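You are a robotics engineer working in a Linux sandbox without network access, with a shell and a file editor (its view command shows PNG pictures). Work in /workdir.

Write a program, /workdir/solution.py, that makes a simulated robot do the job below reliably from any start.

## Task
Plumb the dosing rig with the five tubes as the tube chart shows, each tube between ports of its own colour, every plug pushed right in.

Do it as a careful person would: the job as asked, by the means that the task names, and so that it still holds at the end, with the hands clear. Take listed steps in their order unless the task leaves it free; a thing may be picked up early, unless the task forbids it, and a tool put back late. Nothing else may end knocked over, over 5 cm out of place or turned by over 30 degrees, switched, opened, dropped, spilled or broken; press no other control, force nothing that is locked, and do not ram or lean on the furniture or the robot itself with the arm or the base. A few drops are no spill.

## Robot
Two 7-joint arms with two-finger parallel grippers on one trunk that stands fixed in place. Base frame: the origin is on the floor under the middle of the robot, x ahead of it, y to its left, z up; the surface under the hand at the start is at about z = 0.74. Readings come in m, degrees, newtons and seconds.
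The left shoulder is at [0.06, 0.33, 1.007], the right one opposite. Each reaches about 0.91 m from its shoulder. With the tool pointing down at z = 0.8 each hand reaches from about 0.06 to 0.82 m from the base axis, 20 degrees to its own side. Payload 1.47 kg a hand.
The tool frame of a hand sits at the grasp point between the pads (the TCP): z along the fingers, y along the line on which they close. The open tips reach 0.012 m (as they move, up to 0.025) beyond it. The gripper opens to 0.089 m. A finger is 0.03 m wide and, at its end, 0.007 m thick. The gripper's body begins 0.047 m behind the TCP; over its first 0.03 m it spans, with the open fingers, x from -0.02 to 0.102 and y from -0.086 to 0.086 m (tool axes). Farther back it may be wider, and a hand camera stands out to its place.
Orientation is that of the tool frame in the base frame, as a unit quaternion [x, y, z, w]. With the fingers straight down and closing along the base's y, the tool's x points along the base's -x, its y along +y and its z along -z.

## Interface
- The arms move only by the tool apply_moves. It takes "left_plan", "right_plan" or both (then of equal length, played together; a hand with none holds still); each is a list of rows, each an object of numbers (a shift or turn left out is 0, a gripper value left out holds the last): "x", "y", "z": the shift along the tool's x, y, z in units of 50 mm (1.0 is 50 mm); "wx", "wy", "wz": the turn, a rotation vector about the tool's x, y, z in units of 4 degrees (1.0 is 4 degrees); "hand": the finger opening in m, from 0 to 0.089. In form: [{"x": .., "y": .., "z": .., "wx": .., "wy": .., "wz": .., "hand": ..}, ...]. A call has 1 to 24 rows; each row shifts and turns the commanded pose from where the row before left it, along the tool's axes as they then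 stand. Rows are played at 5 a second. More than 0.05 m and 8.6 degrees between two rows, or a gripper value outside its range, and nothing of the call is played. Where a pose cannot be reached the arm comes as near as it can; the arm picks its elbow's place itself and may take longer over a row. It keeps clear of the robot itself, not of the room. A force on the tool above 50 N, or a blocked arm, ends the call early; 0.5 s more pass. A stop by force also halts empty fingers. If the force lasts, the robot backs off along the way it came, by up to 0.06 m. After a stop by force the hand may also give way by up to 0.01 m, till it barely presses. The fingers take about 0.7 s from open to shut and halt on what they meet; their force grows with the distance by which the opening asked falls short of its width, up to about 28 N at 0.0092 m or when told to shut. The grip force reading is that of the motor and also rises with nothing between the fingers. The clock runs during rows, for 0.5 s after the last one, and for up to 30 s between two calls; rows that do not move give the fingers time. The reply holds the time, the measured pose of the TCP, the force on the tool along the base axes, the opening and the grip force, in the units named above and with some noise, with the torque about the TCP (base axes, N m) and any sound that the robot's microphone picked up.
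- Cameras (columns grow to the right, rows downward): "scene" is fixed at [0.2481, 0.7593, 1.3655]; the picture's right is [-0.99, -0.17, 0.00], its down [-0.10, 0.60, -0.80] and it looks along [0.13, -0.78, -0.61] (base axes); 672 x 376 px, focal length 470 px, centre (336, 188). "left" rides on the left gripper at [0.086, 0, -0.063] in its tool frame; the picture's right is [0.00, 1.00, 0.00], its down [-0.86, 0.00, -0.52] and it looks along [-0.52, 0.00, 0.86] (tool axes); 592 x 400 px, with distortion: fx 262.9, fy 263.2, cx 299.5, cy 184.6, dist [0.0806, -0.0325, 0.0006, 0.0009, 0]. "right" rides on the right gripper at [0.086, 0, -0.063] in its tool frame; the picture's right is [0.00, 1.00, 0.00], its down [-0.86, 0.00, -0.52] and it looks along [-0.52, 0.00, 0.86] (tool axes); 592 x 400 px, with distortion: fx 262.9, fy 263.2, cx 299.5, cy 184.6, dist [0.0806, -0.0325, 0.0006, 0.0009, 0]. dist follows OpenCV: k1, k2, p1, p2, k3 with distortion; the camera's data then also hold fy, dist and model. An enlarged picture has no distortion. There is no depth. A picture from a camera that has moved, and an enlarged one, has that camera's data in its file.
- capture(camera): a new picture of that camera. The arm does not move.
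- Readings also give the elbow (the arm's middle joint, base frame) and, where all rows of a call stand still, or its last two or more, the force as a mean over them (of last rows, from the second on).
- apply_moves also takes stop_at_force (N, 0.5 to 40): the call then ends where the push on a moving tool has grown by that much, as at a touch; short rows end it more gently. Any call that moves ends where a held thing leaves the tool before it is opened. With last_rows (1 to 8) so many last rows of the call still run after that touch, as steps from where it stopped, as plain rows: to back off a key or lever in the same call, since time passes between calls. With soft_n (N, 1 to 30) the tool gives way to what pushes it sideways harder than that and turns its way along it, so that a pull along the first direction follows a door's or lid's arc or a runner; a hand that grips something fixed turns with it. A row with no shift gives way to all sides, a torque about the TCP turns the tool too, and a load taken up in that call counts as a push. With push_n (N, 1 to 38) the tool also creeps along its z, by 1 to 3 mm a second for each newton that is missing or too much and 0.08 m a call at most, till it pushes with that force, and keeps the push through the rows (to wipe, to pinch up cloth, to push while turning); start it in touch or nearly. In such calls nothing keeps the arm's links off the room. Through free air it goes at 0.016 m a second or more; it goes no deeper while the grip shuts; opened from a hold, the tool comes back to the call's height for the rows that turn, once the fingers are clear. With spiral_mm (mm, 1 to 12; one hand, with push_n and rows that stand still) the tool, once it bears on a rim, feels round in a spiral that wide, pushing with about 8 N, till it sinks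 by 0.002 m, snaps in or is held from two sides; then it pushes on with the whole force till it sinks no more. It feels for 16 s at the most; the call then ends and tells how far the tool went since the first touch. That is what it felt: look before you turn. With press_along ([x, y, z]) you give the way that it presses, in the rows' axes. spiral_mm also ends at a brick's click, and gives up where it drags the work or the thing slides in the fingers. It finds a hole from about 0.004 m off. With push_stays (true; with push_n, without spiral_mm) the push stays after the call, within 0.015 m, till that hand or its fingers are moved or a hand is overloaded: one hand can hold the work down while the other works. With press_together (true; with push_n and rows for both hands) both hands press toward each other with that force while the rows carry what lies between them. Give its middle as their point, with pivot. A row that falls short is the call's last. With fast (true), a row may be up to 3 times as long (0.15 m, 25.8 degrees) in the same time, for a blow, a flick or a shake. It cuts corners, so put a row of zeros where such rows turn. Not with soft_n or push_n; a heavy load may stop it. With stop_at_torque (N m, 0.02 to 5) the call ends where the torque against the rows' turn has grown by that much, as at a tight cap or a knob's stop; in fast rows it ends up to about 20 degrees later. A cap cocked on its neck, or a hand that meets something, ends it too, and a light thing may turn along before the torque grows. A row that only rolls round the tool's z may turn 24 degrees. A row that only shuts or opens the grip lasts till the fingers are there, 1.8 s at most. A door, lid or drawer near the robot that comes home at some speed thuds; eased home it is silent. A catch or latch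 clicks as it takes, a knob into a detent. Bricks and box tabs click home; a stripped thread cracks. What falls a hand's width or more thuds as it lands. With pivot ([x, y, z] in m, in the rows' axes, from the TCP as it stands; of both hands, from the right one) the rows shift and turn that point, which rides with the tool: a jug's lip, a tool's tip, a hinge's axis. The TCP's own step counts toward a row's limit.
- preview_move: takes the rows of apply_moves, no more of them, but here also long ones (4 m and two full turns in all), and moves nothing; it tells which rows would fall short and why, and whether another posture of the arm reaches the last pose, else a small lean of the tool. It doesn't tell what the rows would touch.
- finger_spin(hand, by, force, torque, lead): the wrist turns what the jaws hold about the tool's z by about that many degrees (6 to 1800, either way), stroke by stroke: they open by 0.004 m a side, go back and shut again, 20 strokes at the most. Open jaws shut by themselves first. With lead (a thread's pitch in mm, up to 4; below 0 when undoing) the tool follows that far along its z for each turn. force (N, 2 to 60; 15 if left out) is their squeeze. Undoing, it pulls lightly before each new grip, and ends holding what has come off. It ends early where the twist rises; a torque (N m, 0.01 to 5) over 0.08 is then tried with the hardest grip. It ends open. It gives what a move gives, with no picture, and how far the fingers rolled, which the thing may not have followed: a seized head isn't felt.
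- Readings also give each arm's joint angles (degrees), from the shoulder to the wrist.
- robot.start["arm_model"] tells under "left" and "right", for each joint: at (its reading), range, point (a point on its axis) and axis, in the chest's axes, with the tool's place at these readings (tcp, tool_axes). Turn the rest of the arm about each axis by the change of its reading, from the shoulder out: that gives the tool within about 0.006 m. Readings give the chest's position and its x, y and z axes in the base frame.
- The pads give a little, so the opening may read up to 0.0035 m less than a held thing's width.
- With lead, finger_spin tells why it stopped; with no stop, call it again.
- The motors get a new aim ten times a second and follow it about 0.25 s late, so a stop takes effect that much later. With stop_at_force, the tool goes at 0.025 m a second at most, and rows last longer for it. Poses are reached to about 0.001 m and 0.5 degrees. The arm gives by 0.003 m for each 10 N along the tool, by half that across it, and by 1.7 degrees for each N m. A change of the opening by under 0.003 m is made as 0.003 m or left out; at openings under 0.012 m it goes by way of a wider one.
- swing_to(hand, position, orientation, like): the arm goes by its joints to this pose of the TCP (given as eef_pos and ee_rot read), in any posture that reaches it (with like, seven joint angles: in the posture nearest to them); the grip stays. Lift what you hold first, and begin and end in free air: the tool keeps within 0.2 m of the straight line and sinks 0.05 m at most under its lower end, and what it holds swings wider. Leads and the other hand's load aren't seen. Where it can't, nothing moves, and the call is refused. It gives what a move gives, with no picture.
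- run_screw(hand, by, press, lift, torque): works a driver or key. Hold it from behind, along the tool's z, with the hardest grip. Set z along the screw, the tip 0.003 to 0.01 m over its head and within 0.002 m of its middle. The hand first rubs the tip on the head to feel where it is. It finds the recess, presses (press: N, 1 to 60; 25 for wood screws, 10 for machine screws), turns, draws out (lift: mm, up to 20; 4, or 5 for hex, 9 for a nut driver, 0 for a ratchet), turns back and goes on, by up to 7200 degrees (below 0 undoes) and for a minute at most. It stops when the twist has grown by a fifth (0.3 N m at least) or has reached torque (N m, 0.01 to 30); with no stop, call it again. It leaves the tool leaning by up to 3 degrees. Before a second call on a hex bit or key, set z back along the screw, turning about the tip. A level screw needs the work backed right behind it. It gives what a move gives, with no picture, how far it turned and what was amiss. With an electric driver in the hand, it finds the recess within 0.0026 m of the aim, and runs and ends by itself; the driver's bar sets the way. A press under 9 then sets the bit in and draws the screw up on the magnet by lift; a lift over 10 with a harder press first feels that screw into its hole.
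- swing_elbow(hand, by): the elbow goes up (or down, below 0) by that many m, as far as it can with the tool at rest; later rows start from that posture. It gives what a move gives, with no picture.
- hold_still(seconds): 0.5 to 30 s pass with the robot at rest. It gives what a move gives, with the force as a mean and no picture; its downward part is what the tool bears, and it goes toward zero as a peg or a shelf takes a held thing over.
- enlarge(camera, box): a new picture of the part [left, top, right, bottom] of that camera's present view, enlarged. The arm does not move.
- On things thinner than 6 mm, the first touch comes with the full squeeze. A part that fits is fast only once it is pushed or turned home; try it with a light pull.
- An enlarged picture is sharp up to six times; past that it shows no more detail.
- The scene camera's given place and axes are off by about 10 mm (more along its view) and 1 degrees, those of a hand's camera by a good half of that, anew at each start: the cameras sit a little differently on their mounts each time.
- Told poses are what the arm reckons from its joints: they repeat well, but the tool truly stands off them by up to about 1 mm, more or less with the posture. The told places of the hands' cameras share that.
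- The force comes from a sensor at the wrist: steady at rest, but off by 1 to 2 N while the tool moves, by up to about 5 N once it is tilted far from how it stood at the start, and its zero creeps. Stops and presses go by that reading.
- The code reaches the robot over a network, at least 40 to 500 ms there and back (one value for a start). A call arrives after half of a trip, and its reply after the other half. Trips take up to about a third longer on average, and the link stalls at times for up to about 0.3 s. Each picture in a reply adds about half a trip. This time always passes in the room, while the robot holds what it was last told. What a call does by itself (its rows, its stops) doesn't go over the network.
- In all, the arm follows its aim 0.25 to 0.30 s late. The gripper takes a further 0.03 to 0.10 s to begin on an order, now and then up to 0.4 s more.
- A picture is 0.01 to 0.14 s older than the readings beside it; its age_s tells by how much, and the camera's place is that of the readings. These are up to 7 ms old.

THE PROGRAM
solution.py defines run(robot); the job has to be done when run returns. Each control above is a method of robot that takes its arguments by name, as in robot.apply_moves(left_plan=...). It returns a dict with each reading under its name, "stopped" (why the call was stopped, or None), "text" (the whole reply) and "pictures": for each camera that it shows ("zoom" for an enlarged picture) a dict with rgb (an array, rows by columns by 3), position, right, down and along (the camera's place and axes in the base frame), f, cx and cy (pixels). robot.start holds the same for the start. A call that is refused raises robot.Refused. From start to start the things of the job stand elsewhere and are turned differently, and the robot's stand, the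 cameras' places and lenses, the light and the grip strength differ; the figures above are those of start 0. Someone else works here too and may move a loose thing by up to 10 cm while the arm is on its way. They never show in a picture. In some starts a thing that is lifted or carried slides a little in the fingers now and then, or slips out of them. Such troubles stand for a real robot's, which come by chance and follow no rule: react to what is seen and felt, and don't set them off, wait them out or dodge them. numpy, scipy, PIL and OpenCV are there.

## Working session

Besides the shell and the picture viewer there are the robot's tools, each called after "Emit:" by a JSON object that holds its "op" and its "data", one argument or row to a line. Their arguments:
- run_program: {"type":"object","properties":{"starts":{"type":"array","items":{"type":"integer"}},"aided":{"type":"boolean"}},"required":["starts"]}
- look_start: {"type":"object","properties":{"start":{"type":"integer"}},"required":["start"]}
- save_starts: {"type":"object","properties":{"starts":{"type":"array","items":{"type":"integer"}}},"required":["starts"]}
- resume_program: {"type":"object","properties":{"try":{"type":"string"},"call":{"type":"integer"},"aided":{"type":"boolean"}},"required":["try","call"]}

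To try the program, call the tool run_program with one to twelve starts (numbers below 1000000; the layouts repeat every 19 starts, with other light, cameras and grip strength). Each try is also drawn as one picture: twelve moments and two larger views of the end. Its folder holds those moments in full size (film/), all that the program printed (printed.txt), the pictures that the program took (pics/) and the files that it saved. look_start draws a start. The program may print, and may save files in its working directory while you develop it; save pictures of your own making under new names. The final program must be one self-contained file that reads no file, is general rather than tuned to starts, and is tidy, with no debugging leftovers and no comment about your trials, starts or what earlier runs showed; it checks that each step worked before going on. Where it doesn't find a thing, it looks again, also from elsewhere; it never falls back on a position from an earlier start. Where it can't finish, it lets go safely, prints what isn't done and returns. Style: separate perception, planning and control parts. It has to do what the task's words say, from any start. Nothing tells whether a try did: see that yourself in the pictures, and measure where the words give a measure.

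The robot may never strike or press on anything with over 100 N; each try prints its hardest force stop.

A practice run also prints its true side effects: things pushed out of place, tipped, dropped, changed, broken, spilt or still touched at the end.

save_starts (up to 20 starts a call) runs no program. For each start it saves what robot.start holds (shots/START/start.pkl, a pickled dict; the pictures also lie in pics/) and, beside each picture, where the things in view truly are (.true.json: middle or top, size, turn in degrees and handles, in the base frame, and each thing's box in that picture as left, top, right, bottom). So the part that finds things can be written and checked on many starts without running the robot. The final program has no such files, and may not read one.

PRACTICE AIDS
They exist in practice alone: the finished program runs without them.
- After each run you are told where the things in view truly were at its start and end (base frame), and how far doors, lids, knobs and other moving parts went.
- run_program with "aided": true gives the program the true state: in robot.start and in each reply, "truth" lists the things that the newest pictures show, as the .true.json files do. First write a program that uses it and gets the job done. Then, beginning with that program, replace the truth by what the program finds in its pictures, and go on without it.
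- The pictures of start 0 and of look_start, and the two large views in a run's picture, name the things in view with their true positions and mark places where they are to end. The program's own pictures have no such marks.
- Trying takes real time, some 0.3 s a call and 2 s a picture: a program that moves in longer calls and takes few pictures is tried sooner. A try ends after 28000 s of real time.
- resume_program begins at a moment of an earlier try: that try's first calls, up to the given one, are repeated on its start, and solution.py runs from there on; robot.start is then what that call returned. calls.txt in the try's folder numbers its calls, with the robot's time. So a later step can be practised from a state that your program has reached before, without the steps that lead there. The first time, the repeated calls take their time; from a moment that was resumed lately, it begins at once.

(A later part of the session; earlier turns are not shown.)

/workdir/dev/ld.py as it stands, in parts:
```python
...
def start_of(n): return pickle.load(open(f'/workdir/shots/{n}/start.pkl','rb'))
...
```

```bash
cd /workdir && cat src/p1c.py dev/st.py
```

```text
# ---------------------------------------------------------------------------- plugs

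@dataclass(eq=False)
class Plug:
    """A plug: the middle of its body, and its axis toward the spigot."""
    colour: str
    centre: np.ndarray
    axis: np.ndarray
    match: float = 0.0              # how well the pictures show it, up to 1
    port: int = None                # the port it stands in
    partner: "Plug" = None          # the plug at the tube's other end
    tube: np.ndarray = None         # points along the tube, from this end
    covered: np.ndarray = None      # for each of them, whether something lies on it

    def at(self, along):
        return self.centre + np.multiply.outer(along, self.axis)


def contour_table():
    """Where a plug's colour ends, as seen from one side. Each row holds a point (along, radius,
    angle from the eye's side), the way out of the colour (along, radially), and the range of
    cosines between the axis and the way to the eye in which that edge shows."""
    rows = []
    rim, body = BODY_HALF - 0.0003, BODY_RADIUS - 0.0002
    for side in (-1, 1):
        rows += [(along, body, side * np.pi / 2, 0, 1, -1, 1) for along in np.linspace(-0.010, 0.010, 4)]
        for angle, end in itertools.product(side * np.array([0.45, 0.8, 1.15]), (-1, 1)):
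            rows.append((end * rim, body - 0.0003, angle, 0.7 * end, 0.7, *sorted((0, -end))))
            rows.append((end * rim, body - 0.0003, np.pi - angle, 0.7 * end, 0.7, *sorted((0, end))))
        rows += [(-BODY_HALF, COLLAR_RADIUS[0], side * angle, -0.7, -0.7, -1, -0.2) for angle in (0.3, 0.9)]
        rows += [(-BODY_HALF - back, COLLAR_RADIUS[0] - 0.175 * back, side * np.pi / 2, 0, -1, -1, -0.65)
                 for back in (0.0015, 0.0035)]
        rows.append((COLLAR_END, TUBE_RADIUS, side * 0.3, 0.7, 0.7, -1, 0.3))
    return np.array(rows).T


CONTOUR = contour_table()
# The pads mirror the sides of a held plug, and the foot of a seated one merges with the port's ring.
HELD_CONTOUR = CONTOUR[:, (CONTOUR[1] < 0.006) | (np.abs(np.sin(CONTOUR[2])) < 0.8)]
HELD_CONTOUR[1] *= 0.97                                 # in the fingers' shade the colour ends a little sooner
SEATED_CONTOUR = CONTOUR[:, CONTOUR[0] < 0.0]


def plug_match(view, colour, centres, axes, band, contour=CONTOUR):
    """How well a picture shows plugs at some poses: near 1 for a good fit, 0 for none."""
    def tint_at(points):
        return view.sample(view.solid_tint(colour), view.project(points))

    along, radius, angle, out_along, out_radially, low, high = contour
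    sight = unit(view.position - centres)
    lateral = unit(np.cross(axes, sight))
    radial = np.sin(angle)[:, None] * lateral[:, None] + np.cos(angle)[:, None] * np.cross(lateral, axes)[:, None]
    cosine = np.sum(axes * sight, 1, keepdims=True)
    shown = (cosine >= low) & (cosine <= high)
    pixels, outward = (view.project(centres[:, None] + (along + d * out_along)[:, None] * axes[:, None]
                                    + (radius + d * out_radially)[:, None] * radial) for d in (0.0, band))
    step = outward - pixels
    contrast = sum(np.sign(-d) * view.sample(view.solid_tint(colour), pixels + d * step) for d in (-1, -0.4, 0.4, 1))
    edge = 0.5 * (contrast * shown).sum(1) / shown.sum(1)

    line = tint_at(centres[:, None] + np.array([-0.031, -0.027, -0.019, -0.0175, -0.005, 0.0, 0.005, 0.023, 0.027,
                                                0.031])[:, None] * axes[:, None])
    side_on = np.clip(2.5 * (0.9 - np.abs(cosine[:, 0])), 0, 1)
    ends = 0.2 * (line[:, :2].mean(1) - line[:, 7:].mean(1)) - 0.15 * line[:, 2:4].mean(1)
    return np.clip((1 - 0.15 * side_on) * edge + side_on * ends - 0.3 * (1 - line[:, 4:7].min(1)), 0, None)


def witnesses(views, point):
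    """Those of some survey pictures that have a point in free view."""
    return [view for view in views if view.shows(view.project(point), 8)
            and view.sample(view.unhidden(), view.project(point[None]))[0] > 0.99]


def lowest_allowed(axes):
    """Height of the middle of a plug that rests on the bench with its axis so."""
    dip, level = -axes[..., 2], np.hypot(axes[..., 0], axes[..., 1])
    return TABLE_Z + np.maximum(SPIGOT_END * dip + SPIGOT_RADIUS * level,
                                BODY_HALF * np.abs(dip) + BODY_RADIUS * level)


def search_plug(views, plug, spread, trust=0.004, rounds=10, count=120, contour=CONTOUR):
    """The pose near a guess that fits some pictures best.

    Each row of `spread` is a way in which the guess may be off: a shift and a change of the
    axis. `trust` is the match that it costs to be off by one such row.
    """
    random = np.random.default_rng(0)
    mean, shape = np.zeros(len(spread)), np.eye(len(spread))
    finest = [max(0.0004, 1.3 * view.pixel_size(plug.centre)) for view in views]
    for step in range(rounds):
        x = mean + random.normal(size=(count, len(spread))) @ shape
        centres, axes = plug.centre + x @ spread[:, :3], unit(plug.axis + x @ spread[:, 3:])
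        band = 0.0025 * 0.72 ** step
        match = np.mean([plug_match(view, plug.colour, centres, axes, max(band, least), contour)
                         for view, least in zip(views, finest)], 0)
        sunk = np.clip(lowest_allowed(axes) - 0.0005 - centres[:, 2], 0, 0.01) * (centres[:, 2] > TABLE_Z)
        rearing = np.clip(axes[:, 2] - 0.25, 0, None)
        best = np.argsort(trust * (x * x).sum(1) + 30 * sunk + 0.5 * rearing - match)[:count // 8]
        shape = np.linalg.cholesky(0.8 * np.cov(x[best].T) + 0.2 * shape.T @ shape).T
        mean = x[best].mean(0)
    return Plug(plug.colour, plug.centre + mean @ spread[:, :3], unit(plug.axis + mean @ spread[:, 3:]),
                float(match[best].mean()))


def pose_spread(shifts, tilts):
    """A spread for search_plug, from rows of shifts and rows of changes of the axis."""
    return block_diag(np.array(shifts), np.array(tilts))


def body_marks(view, colour):
    """Pixels in the middle of coloured patches that are as thick as a plug's body."""
    mask = cv2.morphologyEx(np.uint8(view.tint(colour) > 0.45), cv2.MORPH_CLOSE, np.ones((2, 2)))
    depth = cv2.GaussianBlur(cv2.distanceTransform(mask, cv2.DIST_L2, 5), (0, 0), 1.5)
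    rows, columns = np.nonzero((depth >= cv2.dilate(depth, np.ones((7, 7)))) & (depth > 1.8))
    marks = []
    for pixel, half_width in zip(np.c_[columns, rows], depth[rows, columns]):
        if 0.0032 < half_width * view.pixel_size(view.on_level(pixel, TABLE_Z)) < 0.014:
            marks.append(pixel)
    return np.array(marks, float).reshape(-1, 2)


def plug_candidates(views, colour, rig):
    """Places where two pictures agree on a plug's body, or one shows it on the bench."""
    marks = [body_marks(view, colour) for view in views]
    places, lines = [], []
    for view, pixels in zip(views, marks):
        for pixel in pixels:
            lines.append((view, view.rays(pixel)))
            places.append(view.on_level(pixel, TABLE_Z + BODY_RADIUS))
    crossings = []
    for (first, ray), (second, other) in itertools.combinations(lines, 2):
        gap = abs(unit(np.cross(ray, other)) @ (first.position - second.position))
        if first is not second and gap < 0.005:
            crossings.append(meet(np.array([first.position, second.position]), np.array([ray, other])))
    kept = []
    for place in crossings + places:
        x, y, z = rig.local(place)
        if (-0.34 < x < 0.12 and -0.6 < y < 0.5 and z < 0.16 and (z > 0.0 or x < BENCH_EDGE and z > -0.08)
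                and rig.distance(place, RIG_BOXES[:8]) > 0.002
                and all(np.linalg.norm(place - other) > 0.005 for other in kept)):
            kept.append(place)
    return kept


DIRECTIONS = np.array([(np.cos(dip) * np.cos(a), np.cos(dip) * np.sin(a), -np.sin(dip))
                       for dip, count in zip(np.radians([-20, 0, 20, 40, 60, 80]), (12, 24, 20, 16, 12, 4))
                       for a in np.arange(count) * 2 * np.pi / count])


def find_loose_plugs(views, colour, rig, known, most):
    """Up to `most` plugs of a colour, apart from some known ones."""
    guesses = []
    for place in plug_candidates(views, colour, rig):
        seen = witnesses(views, place)
        if seen and all(np.linalg.norm(place - plug.centre) > 0.012 for plug in known):
            centres = np.tile(place, (len(DIRECTIONS), 1))
            match = np.mean([plug_match(view, colour, centres, DIRECTIONS, 0.003) for view in seen], 0)
            guesses.append(Plug(colour, place, DIRECTIONS[np.argmax(match)], match.max()))
    found = []
    for guess in sorted(guesses, key=lambda plug: -plug.match)[:30]:
        if guess.match > 0.15 and all(np.linalg.norm(guess.centre - plug.centre) > 0.012 or plug.match < 0.55
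                                      for plug in found):
            seen = witnesses(views, guess.centre)
            shifts = np.diag([0.003, 0.003, 0.003 if len(seen) > 1 else 0.0005])
            tries = [search_plug(seen, Plug(colour, guess.centre, axis),
                                 pose_spread(shifts, 0.25 * np.array(across(axis))), rounds=7, count=64)
                     for axis in (guess.axis, guess.axis * [-1, -1, 1])]
            found.append(max(tries, key=lambda plug: plug.match))
            found[-1].match *= 1.0 if len(seen) > 1 else 0.7
    plugs = []
    for plug in sorted(found, key=lambda plug: -plug.match):
        if plug.match > 0.35 and all(np.linalg.norm(plug.centre - other.centre) > 0.0135 for other in known + plugs):
            plugs.append(plug)
    return plugs[:most]


def shows_filled(views, rig, port):
    """Whether the blank disc in a port's ring has the plug's colour from every side."""
    angles = np.linspace(0, 2 * np.pi, 24, endpoint=False)
    circle = rig.port(port) + 0.0056 * np.c_[np.cos(angles), np.sin(angles), np.zeros(24)]
    shares = []
    for view in witnesses(views, rig.port(port)):
        tints = {colour: view.sample(view.solid_tint(colour), view.project(circle)) for colour in COLOURS}
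        own, other = tints.pop(PORT_COLOUR[port]).mean(), np.max(list(tints.values()), 0).mean()
        if other < 0.6:
            shares.append(own / max(own, 1 - other))
    return min(shares, default=0.0) > 0.27


def seated_plug(rig, port, gap=0.0):
    return Plug(PORT_COLOUR[port], rig.port(port) + (BODY_HALF + gap) * UP, -UP, 1.0, port)


def measure_gap(view, rig, port):
    """How far a close picture shows a plug standing out of its port, or None if it shows no plug.

    The near half of the port's ring, which the plug leaves in view, serves as the reference.
    """
    toward = unit((view.position - rig.port(port)) * [1, 1, 0])
    spokes = turn(np.outer(np.linspace(-1.4, 1.4, 15), UP)) @ toward
    steps = np.linspace(-0.005, 0.005, 35)
    shifts = np.array([(x, y, 0.0) for x in steps for y in steps])
    edge = sum(np.sign(-d) * view.sample(view.solid_tint(PORT_COLOUR[port]),
                                         view.project(rig.port(port) + shifts[:, None] + (RING_EDGE + d) * spokes))
               for d in (-0.0012, -0.0005, 0.0005, 0.0012))
    home = seated_plug(rig, port).centre + shifts[np.argmax(edge.sum(1))]
    aside = np.cross(UP, toward)
    plug = search_plug([view], Plug(PORT_COLOUR[port], home + 0.003 * UP, -UP),
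                       pose_spread([0.003 * UP, 0.0006 * aside], [0.02 * aside]), contour=SEATED_CONTOUR)
    return float(plug.centre[2] - home[2]) if plug.match > 0.3 else None


def measure_held(view, guess, axes):
    """A plug between the pads of a hand with some tool axes; it may have slid along them."""
    x, y, z = axes.T
    fits = [search_plug([view], guess, pose_spread([slide * x, 0.0008 * y, slide * z],
                                                   [tilt * np.cross(y, guess.axis), 0.004 * y]),
                        trust=0.01, rounds=14, count=200, contour=HELD_CONTOUR)
            for slide, tilt in ((0.002, 0.03), (0.005, 0.15))]
    return fits[1] if fits[1].match > fits[0].match + 0.04 else fits[0]


# ---------------------------------------------------------------------------- tubes

TRACE_STEP = 0.006


def tube_evidence(view, colour):
    """Per pixel: above 0 on a tube of a colour, most along its middle; 0 if hidden; else below."""
    own = view.solid_tint(colour)
    other = np.max([view.solid_tint(c) for c in COLOURS if c != colour], 0)
    middle = cv2.GaussianBlur(own, (0, 0), 1.0) + 0.5 * cv2.GaussianBlur(own, (0, 0), 2.5)
    return (np.minimum(middle, 1.0) - 0.5 * (1 - other)) * view.unhidden()


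def trace_tube(evidence, first, last, rig, width=140):
    """The likeliest course of a tube between two plugs and its mean score; a beam search."""
    random = np.random.default_rng(0)
    steps = round(TUBE_LENGTH / TRACE_STEP)
    paths, headings, scores = first.at([COLLAR_END])[None], -first.axis[None], np.zeros(1)
    goal = last.at(COLLAR_END)
    best_score, best = -np.inf, None
    for step in range(1, steps + 2):
        parents = np.repeat(np.arange(len(paths)), max(8, 8 * width // len(paths)))
        wobble = random.normal(size=(len(parents), 3)) * random.choice([0.08, 0.25], (len(parents), 1))
        points = paths[parents, -1] + TRACE_STEP * unit(headings[parents] + wobble)
        on_bench = rig.local(points)[:, 0] > BENCH_EDGE
        points[on_bench, 2] = np.maximum(points[on_bench, 2], TABLE_Z + TUBE_RADIUS)
        heading = unit(points - paths[parents, -1])
        gain = sum(view.sample(image, view.project(points)) for view, image in evidence) / 3
        score = scores[parents] + gain - 4.0 * np.sum((heading - headings[parents]) ** 2, 1)
        distance = np.linalg.norm(points - goal, axis=1)
        if step >= steps - 1:
            final = (score - (distance / 0.004) ** 2 - 3.0 * np.sum((heading - last.axis) ** 2, 1)) / step
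            k = int(np.argmax(final))
            if final[k] > best_score:
                best_score, best = final[k], np.vstack([paths[parents[k]], points[k]])
        late = np.clip(distance - (steps + 1 - step) * TRACE_STEP, 0, None)
        order = np.argsort((late / 0.003) ** 2 - score)
        cells = np.round(points[order] / 0.0015).astype(np.int64) @ [1 << 40, 1 << 20, 1]
        keep = order[np.sort(np.unique(cells, return_index=True)[1])[:width]]
        paths = np.concatenate([paths[parents[keep]], points[keep, None]], 1)
        headings, scores = heading[keep], score[keep]
    return best, float(best_score)


def link_plugs(views, plugs, rig, complete):
    """Trace the tubes between plugs of one colour and pair the plugs by them.

    If the plugs are `complete`, a tube that is hard to trace still joins the two that are left.
    """
    evidence = [(view, tube_evidence(view, plugs[0].colour)) for view in views]
    links = []
    for first, last in itertools.combinations(plugs, 2):
        if np.linalg.norm(first.at(COLLAR_END) - last.at(COLLAR_END)) < TUBE_LENGTH + 0.01:
            links.append((first, last, *trace_tube(evidence, first, last, rig)))
    choices = [[]] + [[link] for link in links]
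    choices += [pair for pair in itertools.combinations(links, 2) if len({*pair[0][:2], *pair[1][:2]}) == 4]
    for first, last, tube, score in max(choices, key=lambda c: sum(link[3] + 0.5 * complete for link in c)):
        first.partner, first.tube = last, tube
        last.partner, last.tube = first, tube[::-1]
        first.score = last.score = score
    return links


def mark_covers(views, plugs):
    """Note where something of another colour lies on each tube."""
    for plug in plugs:
        if plug.tube is not None:
            votes = 0.0
            for view in views:
                pixels = view.project(plug.tube)
                tints = {c: view.sample(view.solid_tint(c), pixels) for c in COLOURS}
                own = tints.pop(plug.colour)
                votes = votes + np.max(list(tints.values()), 0) - own
            plug.covered = votes > 0.0


def survey_plugs(views, rig, gaps):
    """Every plug that some survey pictures show, with its tube. `gaps` tells the filled ports."""
    plugs = []
    for colour in COLOURS:
        count = PORT_COLOUR.count(colour)
        found = [seated_plug(rig, port, gap) for port, gap in gaps.items() if PORT_COLOUR[port] == colour]
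        if len(found) < count:
            found += find_loose_plugs(views, colour, rig, found, count - len(found))
        if found:
            link_plugs(views, found, rig, len(found) == count)
        plugs += found
    mark_covers(views, plugs)
    return plugs
from ld import *
_c={}
def state(run,k=-1):
    if run not in _c: _c.clear(); _c[run]=load(run),pickle.load(open(f'/workdir/runs/{run}/surveys.pkl','rb'))
    L,S=_c[run]; s=S[k]; rig=Rig(*s['rig']); V=[view(L[i]) for i in s['ids']]
    for v,m in zip(V,s['mounts']): v.set_mount(m)
    n=int(run.split('start')[1]); st=start_of(n if os.path.exists(f'/workdir/shots/{n}') else n%19)
    room=Room({h:Arm(st,h) for h in HANDS}); room.rig=rig; room.gaps=s['gaps']; room.show(survey_plugs(V,rig,room.gaps)); return room,V
def show(room,V,S=1.4):
    ims=[]
    for v in V[:4]:
        im=big(v,S)
        for p in room.plugs: draw_plug(v,p,im,S)
        ims.append(im)
    cv2.imwrite('/workdir/dev/v.png',np.vstack([np.hstack(ims[:2]),np.hstack(ims[2:])]))
def tell(room,T):
    if T is None: return None
    return '%s %s %s dip %d -> %d cost %.1f grip %.1f sl %d az %d'%(T.hand[0],T.plug.colour[0],room.rig.local(T.plug.centre).round(2),np.degrees(np.arcsin(-T.plug.axis[2])),T.port,T.cost,T.grip.cost,np.degrees(T.grip.slant).round(),np.degrees(np.arcsin(T.front[1])).round())
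def why(room):
    for p in room.plugs:
        if p.port is None: print('  ',p.colour[:4],room.rig.local(p.centre).round(3),p.axis.round(2),'m%.2f'%p.match,'->',p.partner and p.partner.port,'%.2f'%getattr(p,'score',0))
    for cost,plug,port in open_moves(room):
        G=plan_grips(room,plug,slant_for(port))
        print('  move %.1f'%cost,plug.colour[0],room.rig.local(plug.centre).round(2),port,'grips',len(G),[(len(seat_postures(room,h,G[0].hold,port)),(lambda t:t and round(t.cost,1))(plan_transfer(room,h,plug,port,G[0]))) for h in HANDS] if G else '')
if __name__=='__main__':
    for a in sys.argv[1:]:
        run,k=(a.split(':')+['-1'])[:2]; room,V=state(run,int(k)); print(a,room.rig.pose); why(room); show(room,V)
```

```bash
cd /workdir && cat src/p1.py src/p1b.py src/dbg.py dev/ld.py dev/sm.py; ls runs | tail -30; ls shots
```

```text
# ======================================================================================
# Perception
# ======================================================================================

class View:
    """One picture of a hand's camera. `gains` balance its colours, `mount` corrects its told place."""

    def __init__(self, picture, hand, opening, gains=1.0, mount=np.zeros(6)):
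        self.hand, self.opening = hand, opening
        self.rgb = np.asarray(picture["rgb"])[:, :, :3]
        self.gains = np.float32(gains)
        self.height, self.width = self.rgb.shape[:2]
        self.told_position = np.array(picture["position"], float)
        axes = np.array([picture["right"], picture["down"], picture["along"]], float).T
        self.told_axes = Rotation.from_matrix(axes).as_matrix()
        self.focal = np.array([picture["f"], picture.get("fy", picture["f"])], float)
        self.centre = np.array([picture["cx"], picture["cy"]], float)
        self.dist = np.array(picture.get("dist", np.zeros(5)), float)
        self._maps = {}
        self.set_mount(mount)

    def set_mount(self, mount):
        self.mount = mount
        self.position = self.told_position + self.told_axes @ mount[:3]
        self.axes = self.told_axes @ turn(mount[3:])

    def project(self, points):
        """Pixels of base-frame points; what lies behind or far aside lands off the picture."""
        local = (np.asarray(points) - self.position) @ self.axes
        xy = np.clip(local[..., :2] / np.maximum(local[..., 2:], 1e-3), -3.0, 3.0)
        x, y = xy[..., 0], xy[..., 1]
        r2 = np.minimum(x * x + y * y, 2.2)
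        k1, k2, p1, p2, k3 = self.dist
        radial = 1 + r2 * (k1 + r2 * (k2 + r2 * k3))
        u = x * radial + 2 * p1 * x * y + p2 * (r2 + 2 * x * x)
        v = y * radial + 2 * p2 * x * y + p1 * (r2 + 2 * y * y)
        return np.stack([u, v], -1) * self.focal + self.centre

    def rays(self, pixels):
        pixels = np.asarray(pixels, float)
        flat = ((pixels - self.centre) / self.focal).reshape(-1, 1, 2)
        xy = cv2.undistortPoints(flat, np.eye(3), self.dist).reshape(-1, 2)
        return unit(np.c_[xy, np.ones(len(xy))] @ self.axes.T).reshape(pixels.shape[:-1] + (3,))

    def on_level(self, pixels, z):
        rays = self.rays(pixels)
        return self.position + rays * (z - self.position[2]) / np.minimum(rays[..., 2:], -1e-3)

    def shows(self, pixels, border=0.0):
        u, v = pixels[..., 0], pixels[..., 1]
        return ((u >= border) & (v >= border)
                & (u <= self.width - 1 - border) & (v <= self.height - 1 - border))

    def pixel_size(self, point):
        """Length that one pixel covers at a point."""
        return max(float((point - self.position) @ self.axes[:, 2]), 0.02) / self.focal[0]

    def _map(self, key, make):
        if key not in self._maps:
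            self._maps[key] = make()
        return self._maps[key]

    def tint(self, colour):
        """How strongly each pixel has a tube colour: about 0 for the bench, 1 for a plug."""
        def make():
            r, g, b = np.moveaxis(cv2.GaussianBlur(self.rgb * self.gains, (0, 0), 0.6), -1, 0)
            total = r + g + b + 30.0
            if colour == "green":
                return (g - 0.75 * r - 0.25 * b) / total / 0.24
            if colour == "blue":
                return ((b - r) / total + 0.09) / 0.33
            return ((np.minimum(r, g) - b) / total - 0.075) / 0.20
        return self._map(("tint", colour), make)

    def solid_tint(self, colour):
        """The tint pressed into 0 (not that colour) to 1 (plainly that colour)."""
        return self._map(("solid", colour), lambda: np.clip((self.tint(colour) - 0.15) / 0.6, 0, 1))

    def unhidden(self):
        """1 where the picture shows the room, 0 where it shows the hand's own fingers."""
        def make():
            fingers = finger_outline(self.opening)
            pixels = self.project(self.told_position + (fingers - CAMERA_PLACE) @ CAMERA_AXES @ self.told_axes.T)
            mask = np.ones(self.rgb.shape[:2], np.float32)
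            for side in (fingers[:, 1] < 0, fingers[:, 1] > 0):
                cv2.fillConvexPoly(mask, cv2.convexHull(np.int32(pixels[side])), 0.0)
            return cv2.erode(mask, np.ones((5, 5)))
        return self._map("unhidden", make)

    @staticmethod
    def sample(image, pixels):
        """Values of a map at pixels; 0 off the picture."""
        return map_coordinates(image, [pixels[..., 1], pixels[..., 0]], order=1)


def colour_gains(view):
    """Gains that give the bench, which fills much of a first picture, its usual colour."""
    bench = np.array([(x, y, TABLE_Z) for x in np.arange(0.30, 0.50, 0.01) for y in np.arange(-0.4, 0.4, 0.01)])
    pixels = view.project(bench)
    columns, rows = np.int32(pixels[view.sample(view.unhidden(), pixels) > 0.99]).T
    colours = view.rgb[rows, columns] + 0.5
    ratios = colours / colours[:, 1:2]
    likely = (np.abs(np.log(ratios / BENCH_COLOUR)) < 0.22).all(1) & (colours[:, 1] > 50) & (colours[:, 0] < 250)
    return BENCH_COLOUR / np.median(ratios[likely], axis=0) if likely.sum() > 50 else np.ones(3)


def meet(origins, rays):
    """The point nearest to all of some rays."""
    planes = np.eye(3) - rays[:, :, None] * rays[:, None, :]
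    return np.linalg.solve(planes.sum(0) + 1e-9 * np.eye(3), np.einsum("nij,nj->i", planes, origins))


# ---------------------------------------------------------------------------- the rig

def ring_marks(view):
    """(colour, pixel) of every coloured ring in a picture."""
    marks = []
    for colour, level in itertools.product(COLOURS, (0.25, 0.45)):
        mask = (view.tint(colour) > level).astype(np.uint8)
        contours, tree = cv2.findContours(mask, cv2.RETR_CCOMP, cv2.CHAIN_APPROX_NONE)
        for contour, links in zip(contours, [] if tree is None else tree[0]):
            if links[3] < 0 or len(contour) < 14:
                continue
            centre, (minor, major), _ = cv2.fitEllipse(contour)
            size = major * view.pixel_size(view.on_level(centre, TABLE_Z + 0.06))
            fresh = all(c != colour or np.hypot(*(p - centre)) > 3 for c, p in marks)
            if minor > 0.45 * major and 0.012 < size < 0.028 and fresh:
                marks.append((colour, np.array(centre)))
    return marks


def rig_points(pose, local):
    """Base-frame places of rig-frame points, for a rig pose (x, y, z, yaw)."""
    return np.asarray(local) @ turn(UP * pose[3]).T + pose[:3]


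def guess_rig(view):
    """The rig pose that explains most ring marks in a picture, or None if too few ports agree."""
    labels, places = [], []
    for (colour, pixel), port in itertools.product(ring_marks(view), range(len(PORTS))):
        if PORT_COLOUR[port] == colour:
            labels.append(port)
            places.append(view.on_level(pixel, TABLE_Z + PORT_PLACE[port, 2]))
    if not labels:
        return None
    labels, places = np.array(labels), np.array(places)
    best_score, best = 0.0, None
    for yaw in np.radians(np.arange(-40, 40.1, 1.0)):
        origins = places - PORT_PLACE[labels] @ turn(UP * yaw).T
        near = np.exp(-0.5 * (np.linalg.norm(origins[:, None] - origins, axis=-1) / 0.007) ** 2)
        scores = sum(near[:, labels == port].max(1) for port in set(labels))
        k = int(np.argmax(scores))
        if scores[k] > best_score:
            best_score, best = scores[k], np.r_[near[k] @ origins / near[k].sum(), yaw]
    return best if best_score > 5.5 else None


def measure_ring(view, port, place, reach=0.006):
    """Middle of a port's ring in the level plane through `place`, or None.

    The ring is picked up along spokes from its expected middle, so part of it may be hidden.
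    """
    angles = np.linspace(0, 2 * np.pi, 48, endpoint=False)
    spokes = np.c_[np.cos(angles), np.sin(angles), np.zeros(48)]
    tint = view.tint(PORT_COLOUR[port])

    def tint_at(points):
        return np.clip(view.sample(tint, view.project(points)), -0.2, 1.0)

    steps = np.arange(-reach, reach + 1e-6, 0.001)
    middles = place + np.array([(x, y, 0.0) for x in steps for y in steps])
    on, inner, outer = (tint_at(middles[:, None] + (RING_RADIUS + d) * spokes[::2])
                        for d in (0.0, -0.0032, 0.0032))
    middle = middles[np.argmax(np.clip(on - np.maximum(inner, outer), 0, 0.5).sum(1))]
    radius = RING_RADIUS
    offsets = np.linspace(-0.0034, 0.0034, 35)
    for _ in range(2):
        points = middle + (radius + offsets)[None, :, None] * spokes[:, None]
        profile = tint_at(points)
        floor = np.maximum(profile[:, :2].mean(1), profile[:, -2:].mean(1))
        peak = profile.max(1) - floor
        weight = np.clip(profile - (floor + 0.35 * peak)[:, None], 0, None)
        found = radius + (weight @ offsets) / np.maximum(weight.sum(1), 1e-9)
        good = (peak > max(0.15, 0.55 * np.percentile(peak, 85))) & view.shows(view.project(points)).all(1)
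        design = np.c_[spokes[:, :2], np.ones(48)]
        for limit in (0.0012, 0.0006, 0.0004):
            if good.sum() < 20:
                return None
            fit = np.linalg.lstsq(design[good], found[good], rcond=None)[0]
            good &= np.abs(design @ fit - found) < limit
        middle, radius = middle + [fit[0], fit[1], 0.0], fit[2]
    return middle if good.sum() >= 20 and abs(radius / RING_RADIUS - 1) < 0.12 else None



@dataclass
class Rig:
    """Where the rig stands, and the camera mount corrections found along with it."""
    pose: np.ndarray
    mounts: dict

    def place(self, local):
        return rig_points(self.pose, local)

    def local(self, points):
        return (np.asarray(points) - self.pose[:3]) @ turn(UP * self.pose[3])

    def direction(self, local):
        return turn(UP * self.pose[3]) @ np.asarray(local, float)

    def port(self, port):
        return self.place(PORT_PLACE[port])

    def distance(self, points, boxes=RIG_BOXES):
        """Distance of points to the solid parts on the bench; below 0 inside them."""
        local = self.local(points)[..., None, :]
        outside = np.maximum(boxes[:, 0] - local, local - boxes[:, 1])
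        return (np.linalg.norm(np.maximum(outside, 0), axis=-1) + np.minimum(outside.max(-1), 0)).min(-1)


def ring_sightings(view, pose, reach):
    """(port, pixel) of the rings that a picture shows near where a rig pose puts them."""
    sightings = []
    for port, place in enumerate(rig_points(pose, PORT_PLACE)):
        if view.shows(view.project(place)) and unit(view.position - place)[2] > 0.45:
            middle = measure_ring(view, port, place, reach)
            if middle is not None:
                sightings.append((port, view.project(middle)))
    return sightings


def calibrate(views):
    """Fit the rig's pose and both camera mounts to the rings in some pictures, or return None.

    The arm stands a little off its told pose in every posture, so each picture also gets a
    small correction of its own, which it keeps.
    """
    guesses = [guess_rig(view) for view in views]
    known = [guess for guess in guesses if guess is not None]
    if not known:
        return None
    seen = [[] if guess is None else ring_sightings(view, guess, 0.008) for view, guess in zip(views, guesses)]
    spread = np.r_[0.01, 0.01, 0.01, np.tile([0.005] * 3 + [0.008] * 3, 2),
                   np.tile([0.0008] * 3 + [0.003] * 3, len(views))]

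    def unpack(x):
        values = x * spread
        mounts = dict(zip(HANDS, values[3:15].reshape(2, 6)))
        for view, own in zip(views, values[15:].reshape(-1, 6)):
            view.set_mount(mounts[view.hand] + own)
        return Rig(np.array([values[0], values[1], TABLE_Z, values[2]]), mounts)

    def misfit(x):
        places = unpack(x).place(PORT_PLACE)
        errors = np.concatenate([(view.project(places[[port for port, _ in found]]) - [pixel for _, pixel in found]).ravel()
                                 for view, found in zip(views, seen) if found]) / 0.25
        return np.r_[x[3:], errors / (1 + (errors / 3) ** 2) ** 0.25]

    x = np.r_[np.median(known, axis=0)[[0, 1, 3]] / spread[:3], np.zeros(len(spread) - 3)]
    for _ in range(2):
        if sum(map(len, seen)) < 8:
            return None
        x = least_squares(misfit, x, max_nfev=12).x
        seen = [ring_sightings(view, unpack(x).pose, 0.003) for view in views]
    if sum(map(len, seen)) < 8 or np.median(np.abs(misfit(x)[len(x) - 3:])) > 2.0:
        return None
    return unpack(x)

# ---- development wrapper
import pickle, time, traceback, builtins
np.set_printoptions(precision=4, suppress=True, linewidth=220)
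LOG = []; SURVEYS = []; SPY = None
def print(*a, file=None, **k):
    if file is None and SPY is not None: builtins.print('>>', *a, file=SPY.trace, flush=True)
    if file is not None or VERBOSE or not str(a[0]).startswith(' '): builtins.print(*a, file=file, **k)
VERBOSE = False
class _Spy:
    def __init__(s, robot):
        s.r = robot; s.start = robot.start; s.Refused = robot.Refused; s.n = 0; s.last = robot.start; s.t0 = time.time()
        s.trace = open('trace.txt', 'w')
    def __getattr__(s, name):
        def f(**kw):
            t = time.time()
            try: r = getattr(s.r, name)(**kw)
            except s.Refused as e:
                print('REFUSED', name, e, file=s.trace); raise
            s.n += 1
            if name in ('capture', 'enlarge'):
                p = dict(list(r['pictures'].values())[0]); p['rgb'] = cv2.imencode('.png', np.ascontiguousarray(p['rgb']))[1]
                LOG.append(dict(n=s.n, cam=kw['camera'], pic=p, box=kw.get('box'), truth=r.get('truth'), read={k: v for k, v in s.last.items() if k not in ('pictures', 'truth', 'arm_model')}))
                print(s.n, name, kw, 'view', len(LOG) - 1, file=s.trace, flush=True)
            elif 't' in r:
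                s.last = r; h = s.h = kw.get('hand') or ('left' if 'left_plan' in kw else 'right' if 'right_plan' in kw else s.h)
                ex = [l.replace('the force on the tool changed by as much as was asked; the commanded pose now', 'touch').replace('tool went since the first touch', '')[:70] for l in r['text'].split('\n') if not l.startswith(('left_', 'right_', 'chest', 't:')) and 'joints allow' not in l]
                print(s.n, name[:5], h[0], 't', r['t'], 'w%.0f+%.1f' % (t - s.t0, time.time() - t), r[h + '_eef_pos'], 'q', np.round(r[h + '_joint angles']).astype(int).tolist(), 'F', r[h + '_wrist_force'], *(['M', r[h + '_ft_torque']] if 'pivot' in kw or name == 'hold_still' else []), 'o', r[h + '_opening'], {k: v for k, v in kw.items() if k in ('stop_at_force', 'push_n', 'spiral_mm')} or '', ex or '', file=s.trace, flush=True)
            return r
        return f
_view = Hands.view
def _v(self, hand, picture):
    v = _view(self, hand, picture); v.log_id = len(LOG) - 1
    if LOG and 'gains' not in LOG[-1] and LOG[-1]['cam'] == hand: LOG[-1].update(gains=v.gains, mount=v.mount)
    return v
Hands.view = _v
_search = search_plug
def search_plug(views, plug, spread, **k):
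    r = _search(views, plug, spread, **k)
    if k.get('count') != 64:
        LOG[-1]['fit'] = (plug.colour, plug.centre, plug.axis, r.centre, r.axis, r.match)
        ts = [np.array(t['centre']) - r.at(0.003) for t in LOG[-1]['truth'] or [] if t['name'] == plug.colour + ' tube plug']
        print('     fit m%.2f' % r.match, 'moved', ((r.centre - plug.centre) * 1e3).round(1), '%.1f deg' % np.degrees(angle_between(r.axis, plug.axis)), 'axis', r.axis.round(3), 'truth', (min(ts, key=np.linalg.norm) * 1e3).round(1) if ts else '', file=SPY.trace)
    return r
_ring = measure_ring
def measure_ring(view, port, place, reach=0.006):
    r = _ring(view, port, place, reach)
    if reach == 0.004: print('     ring', None if r is None else ((r - place) * 1e3).round(1), file=SPY.trace)
    return r
_run = run
def run(robot):
    global SPY
    SPY = _Spy(robot)
    try: _run(SPY)
    finally:
        pickle.dump(LOG, open('log.pkl', 'wb')); pickle.dump(SURVEYS, open('surveys.pkl', 'wb'))
        print('calls', SPY.n, 'wall %.0f' % (time.time() - SPY.t0), 'cpu %.0f' % time.process_time())
import sys,pickle,numpy as np,cv2,json,glob,time,os
sys.path.insert(0,'/workdir/dev')
import core
from core import *
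np.set_printoptions(precision=4,suppress=True,linewidth=220)
def load(run):
    L=pickle.load(open(f'/workdir/runs/{run}/log.pkl','rb'))
    for e in L: e['pic']['rgb']=cv2.imdecode(e['pic']['rgb'],1)
    return L
def start_of(n): return pickle.load(open(f'/workdir/shots/{n}/start.pkl','rb'))
def gains_of(n):
    st=start_of(n); return {h:colour_gains(View(st['pictures'][h],h,0.0887)) for h in HANDS}
def view(e,gains=None,rig=None):
    h=e['cam']
    return View(e['pic'],h,e['read'][h+'_opening'],e['gains'] if 'gains' in e else gains[h] if gains else 1.0,e['mount'] if 'mount' in e else rig.mounts[h] if rig else np.zeros(6))
def views(L,gains=None,rig=None): return [view(e,gains,rig) for e in L]
def big(v,S=2): return cv2.resize(v.rgb[:,:,::-1],None,fx=S,fy=S,interpolation=cv2.INTER_CUBIC)
def px(v,P,S): return np.round((v.project(P)+0.5)*S-0.5).astype(np.int32)
def draw_plug(v,p,img=None,S=2,col=(255,0,255)):
    if img is None: img=big(v,S)
    along,radius,angle,_,_,lo,hi=CONTOUR
    sight=unit(v.position-p.centre); lat=unit(np.cross(p.axis,sight)); c=p.axis@sight
    P=p.centre+along[:,None]*p.axis+radius[:,None]*(np.sin(angle)[:,None]*lat+np.cos(angle)[:,None]*np.cross(lat,p.axis))
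    for u in px(v,P[(c>=lo)&(c<=hi)],S): cv2.circle(img,tuple(u.tolist()),1,col,-1)
    cv2.circle(img,tuple(px(v,p.at(SPIGOT_END),S).tolist()),2,(0,0,255),-1)
    if p.tube is not None:
        for k,u in enumerate(px(v,p.tube,S)): cv2.circle(img,tuple(u.tolist()),1,(0,0,255) if p.covered is not None and p.covered[k] else (255,255,255),-1)
    return img
def tool(e):
    h=e['cam']; return np.array(e['read'][h+'_eef_pos']),Rotation.from_quat(e['read'][h+'_ee_rot']).as_matrix()
import sys,re
# summary of a run's transfers
for run in sys.argv[1:]:
    print('==',run); out=''
    for l in open(f'/workdir/runs/{run}/trace.txt'):
        if l.startswith('TRANSFER'): out+='\n'+l[9:].strip()
        elif l.startswith('SURVEY'):
            m=re.search(r' n (\d+)',l)
            if m.group(1)!='10': out+=' [n=%s]'%m.group(1)
        elif l.startswith('>>') and 'gap' not in l and 'calls' not in l: out+=' | '+l[3:].strip()
        elif 'REFUSED' in l: out+=' REF'
        elif 'push_n' in l: out+=' sp'+re.search(r'\[-?[\d.e-]+, -?[\d.e-]+',l.split('spiral_mm')[1]).group(0) if re.search(r'\[-?[\d.e-]+, -?[\d.e-]+',l.split('spiral_mm')[1]) else ' sp?'
        elif 'snap' in l: out+=' snap'+re.search(r'F \[[^,]*,[^,]*, ([^\]]*)',prev).group(1)
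        if ' F [' in l: prev=l
    print(out[1:])
011_start9
012_start0
013_start0
014_start0
015_start0
016_start0
017_start0
018_start1
018_start10
018_start14
018_start18
018_start3
018_start5
018_start7
018_start9
019_start0
019_start1
019_start3
019_start7
020_start0
021_start0
022_start0
023_start0
023_start1
023_start10
023_start14
023_start3
023_start5
023_start7
023_start9
0
1
10
11
12
13
14
15
16
17
18
2
3
4
5
6
7
8
9
```

View /workdir/start0/pics/000_scene.png

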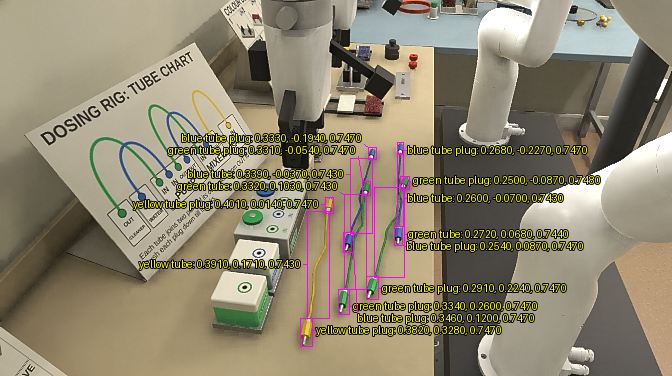

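```bash
cd /workdir && cat > dev/t30.py <<'E'
from ld import *
ims=[]
for n in range(19):
    st=start_of(n); im=np.asarray(st['pictures']['scene']['rgb'])[:,:,::-1]
    im=im[0:300,0:380].copy(); cv2.putText(im,str(n),(5,20),0,0.7,(0,0,255),2); ims.append(im)
ims.append(ims[0]*0)
cv2.imwrite('/workdir/dev/v.png',np.vstack([np.hstack(ims[k:k+5]) for k in range(0,20,5)]))
E
cd dev && python3 t30.py
```

```text
(no output)
```

View /workdir/dev/v.png

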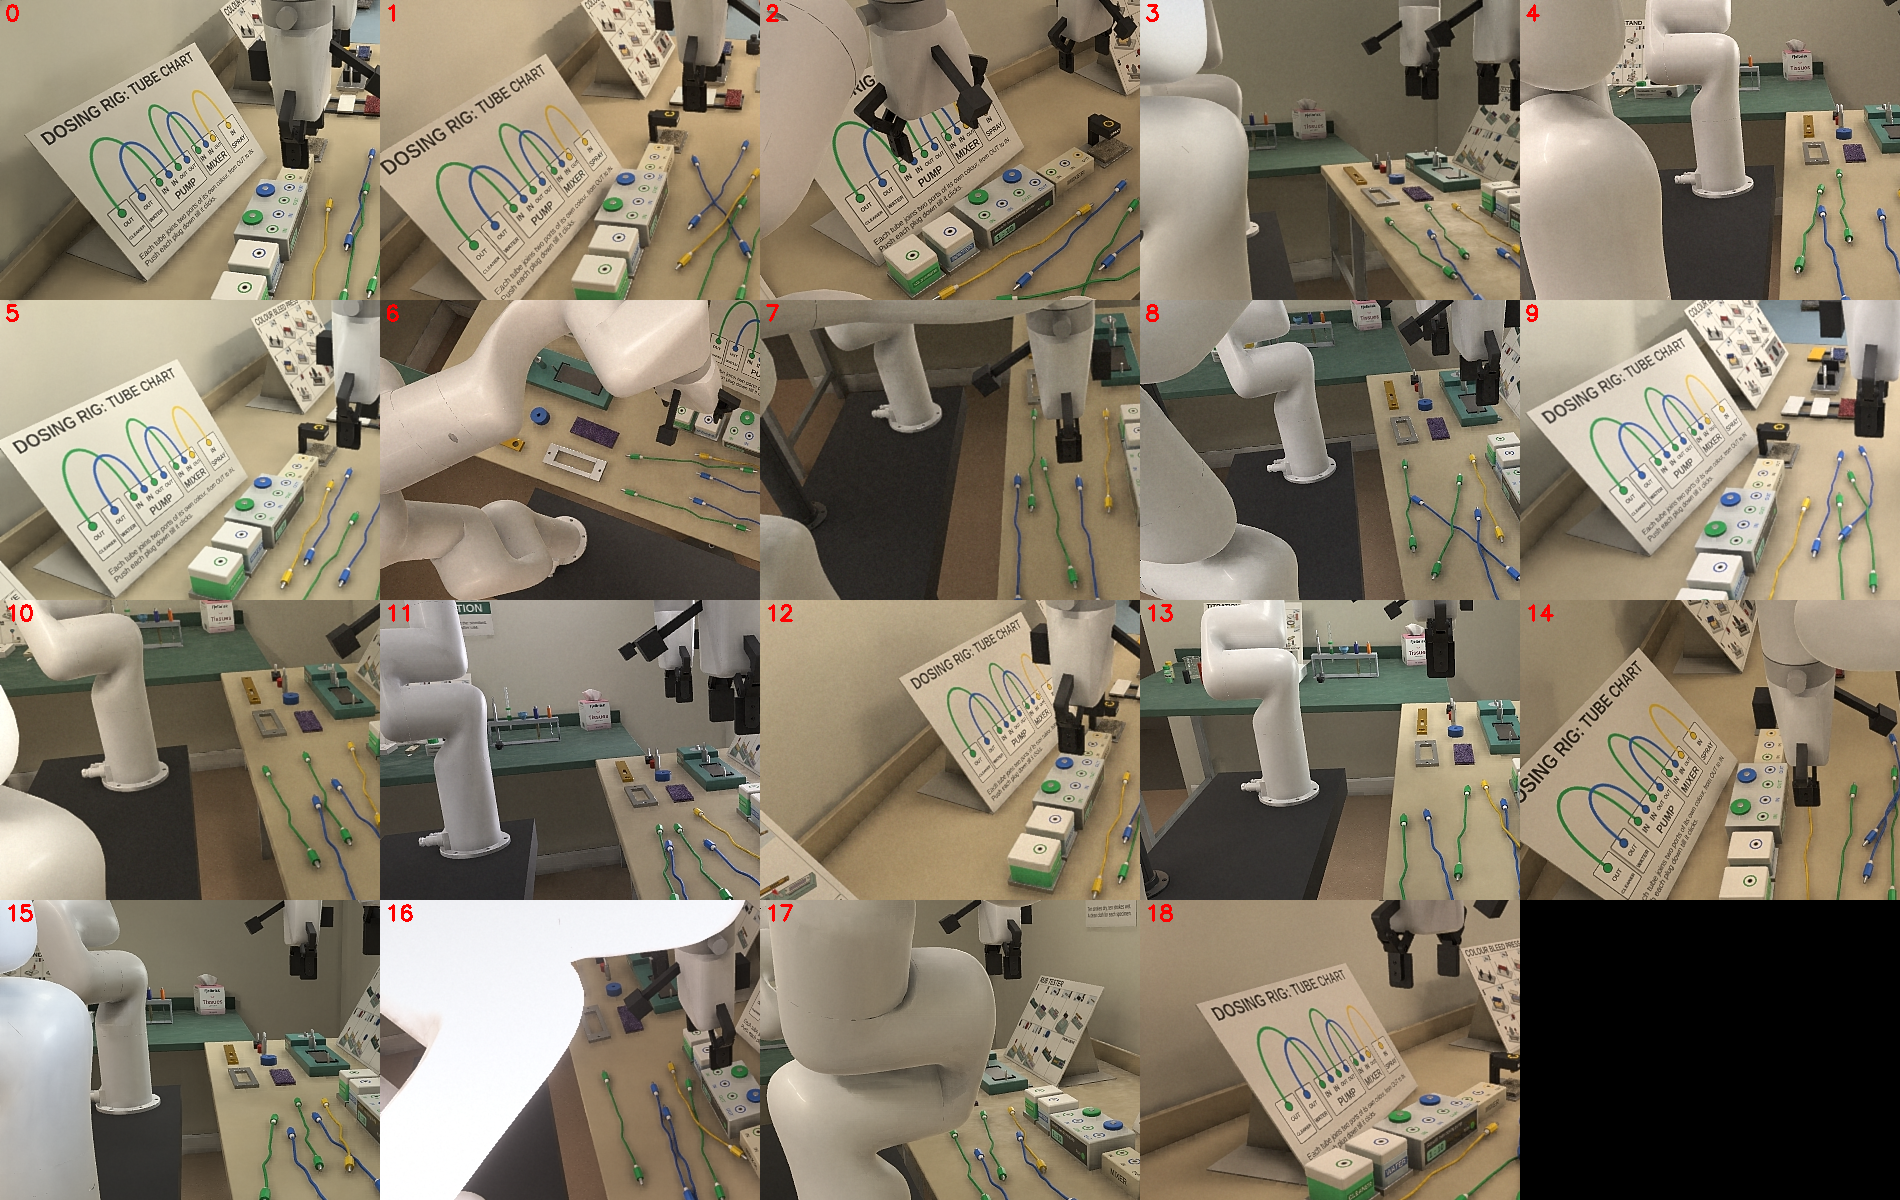

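```bash
cd /workdir && cat > dev/t30.py <<'E'
from ld import *
ims=[]
for n in (3,4,6,7,8,10,11,13,15,16,17):
    st=start_of(n); im=np.asarray(st['pictures']['scene']['rgb'])[:,:,::-1]
    im=im[0:376,300:672].copy(); cv2.putText(im,str(n),(5,20),0,0.7,(0,0,255),2); ims.append(im)
ims.append(ims[0]*0)
cv2.imwrite('/workdir/dev/v.png',np.vstack([np.hstack(ims[k:k+4]) for k in range(0,12,4)]))
E
cd dev && python3 t30.py; cat t25.py; python3 sm.py 023_start0 023_start9 023_start14 023_start1
```

```text
from st import *
import core
room,V=state(sys.argv[1])
def fb(room, hand, positions, axes, q):
    arm = room.arms[hand]; alive=np.arange(len(q)); s=''
    for step in reversed(range(positions.shape[1])):
        if len(alive):
            found, reached = arm.solve(positions[alive, step], axes[alive, step], q, 7, 0.15)
            gap = room.arm_clearance(hand, found, PARKED); jump=np.abs(found - q).max(1) < 0.8
            good = reached & (gap > 0.004) & jump
            if (~good).any(): s+=' %d:r%d,g%d,j%d'%(step,(~reached).sum(),(reached&(gap<=0.004)).sum(),(reached&(gap>0.004)&~jump).sum())
            alive, q = alive[good], found[good]
    print('   ',hand,len(positions),s,'left',len(alive))
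    return old(room,hand,positions,axes,q0[0])
old=core.follow_backward; q0=[None]
def w(room,hand,p,a,q): q0[0]=q; return fb(room,hand,p,a,q)
core.follow_backward=w
for cost,plug,port in open_moves(room)[:4]:
    G=plan_grips(room,plug,slant_for(port)); print(room.rig.local(plug.centre).round(2),port)
    for h in HANDS: plan_transfer(room,h,plug,port,G[0])
== 023_start0
r b [-0.21 -0.32  0.01] dip -3 -> 7 cost 1.9 grip 0.5 sl 80 az -12 | setback: the plug slipped out of the fingers
l b [-0.15 -0.29  0.01] dip -5 -> 3 cost 2.8 grip 0.3 sl 84 az -50 sp[-0.0004, -0.0003 snap17.1
r b [-0.12  0.17  0.02] dip 30 -> 1 cost 0.5 grip 0.0 sl 84 az -12 REF REF REF sp[-0.0006, 0.0001 snap12.2
r g [-0.15 -0.15  0.01] dip 0 -> 6 cost 1.2 grip 0.5 sl 80 az -12 sp[-0.0023, 0.0 snap23.5
r g [-0.12  0.06  0.02] dip 29 -> 4 cost 0.4 grip 0.0 sl 84 az 0 sp[-0.0009, -0.0007 snap23.6
l g [-0.19  0.13  0.01] dip -3 -> 0 cost 4.4 grip 0.3 sl 84 az 50 sp[0.0, 0.0002 snap19.7
r g [-0.11  0.04  0.02] dip 40 -> 2 cost 0.3 grip 0.0 sl 84 az 0 sp[-0.001, -0.0009 snap21.0
l b [-0.22 -0.01  0.01] dip -7 -> 5 cost 1.4 grip 0.3 sl 84 az 12 sp[-0.0001, -0.0004 snap15.4
l b [-0.12 -0.24  0.02] dip 37 -> 7 cost 0.5 grip 0.0 sl 80 az -12 sp[-0.0001, -0.0003 snap14.7
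== 023_start9
l g [-0.17 -0.21  0.01] dip -1 -> 2 cost 2.0 grip 0.3 sl 84 az -50 sp[0.0004, -0.0007 snap21.3
l g [-0.11  0.24  0.02] dip 10 -> 0 cost 0.8 grip 0.0 sl 84 az -24 sp[0.0004, 0.0001 snap12.8
l y [-0.09 -0.11  0.01] dip -4 -> 9 cost 1.5 grip 0.3 sl 84 az -12 sp[-0.001, 0.0003 snap13.1
l y [-0.12 -0.14  0.02] dip 42 -> 8 cost 0.5 grip 0.2 sl 80 az 0 sp[-0.0016, 0.0004 snap18.6
r b [-0.13  0.01  0.01] dip -1 -> 5 cost 1.8 grip 0.3 sl 84 az 24 sp[-0.0014, 0.0006 snap20.5
l b [-0.11 -0.24  0.02] dip 30 -> 7 cost 0.8 grip 0.0 sl 80 az 12 sp[0.0005, -0.0001 snap12.2
l b [-0.18 -0.32  0.01] dip -6 -> 3 cost 2.3 grip 0.4 sl 84 az -36 sp[-0.0013, 0.0 snap22.9
r b [-0.16  0.14  0.02] dip 31 -> 1 cost 0.2 grip 0.0 sl 84 az 0 sp[-0.0004, 0.0004 snap16.1
r g [-0.2   0.18  0.01] dip -4 -> 4 cost 2.0 grip 0.4 sl 84 az 12 sp[-0.0008, -0.0003 snap15.0
l g [-0.11 -0.19  0.02] dip 38 -> 6 cost 1.0 grip 0.0 sl 80 az -12 sp[-0.0006, 0.0001 snap19.5 | inspect []
== 023_start14
REF
r b [-0.19  0.15  0.01] dip -2 -> 1 cost 2.3 grip 0.3 sl 84 az 24 sp[-0.001, -0.0003 snap25.8 [n=8]
l b [-0.15 -0.    0.02] dip 31 -> 3 cost 2.6 grip 2.2 sl 84 az 0 sp[-0.0002, -0.0006 snap20.0 [n=8]
r y [-0.08 -0.06  0.01] dip -3 -> 9 cost 2.9 grip 0.3 sl 84 az -50 sp[-0.0009, -0.0004 snap12.5 [n=8]
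l y [-0.1  -0.13  0.02] dip 27 -> 8 cost 0.3 grip 0.1 sl 80 az 0 sp[-0.0007, 0.0 snap25.1 [n=8]
== 023_start1
r g [-0.14  0.24  0.01] dip -4 -> 4 cost 2.4 grip 0.3 sl 84 az 50 sp[-0.0008, 0.0003 snap16.5 [n=9]
r y [-0.23 -0.17  0.01] dip 0 -> 9 cost 4.6 grip 1.9 sl 84 az -50 sp[-0.0004, -0.0008 snap21.3
l y [-0.13 -0.14  0.02] dip 50 -> 8 cost 3.5 grip 2.4 sl 80 az 0 sp[-0.001, 0.0004 snap15.7
l g [-0.15 -0.2   0.02] dip 24 -> 6 cost 1.6 grip 1.2 sl 80 az -12 sp[-0.0008, 0.0002 snap11.8
r b [-0.11  0.01  0.01] dip -3 -> 1 cost 2.5 grip 0.3 sl 84 az 36 sp[-0.0009, 0.0001 snap17.6
l b [-0.12 -0.02  0.02] dip 29 -> 3 cost 0.3 grip 0.0 sl 84 az 0 sp[0.0007, -0.0003 snap12.9
```

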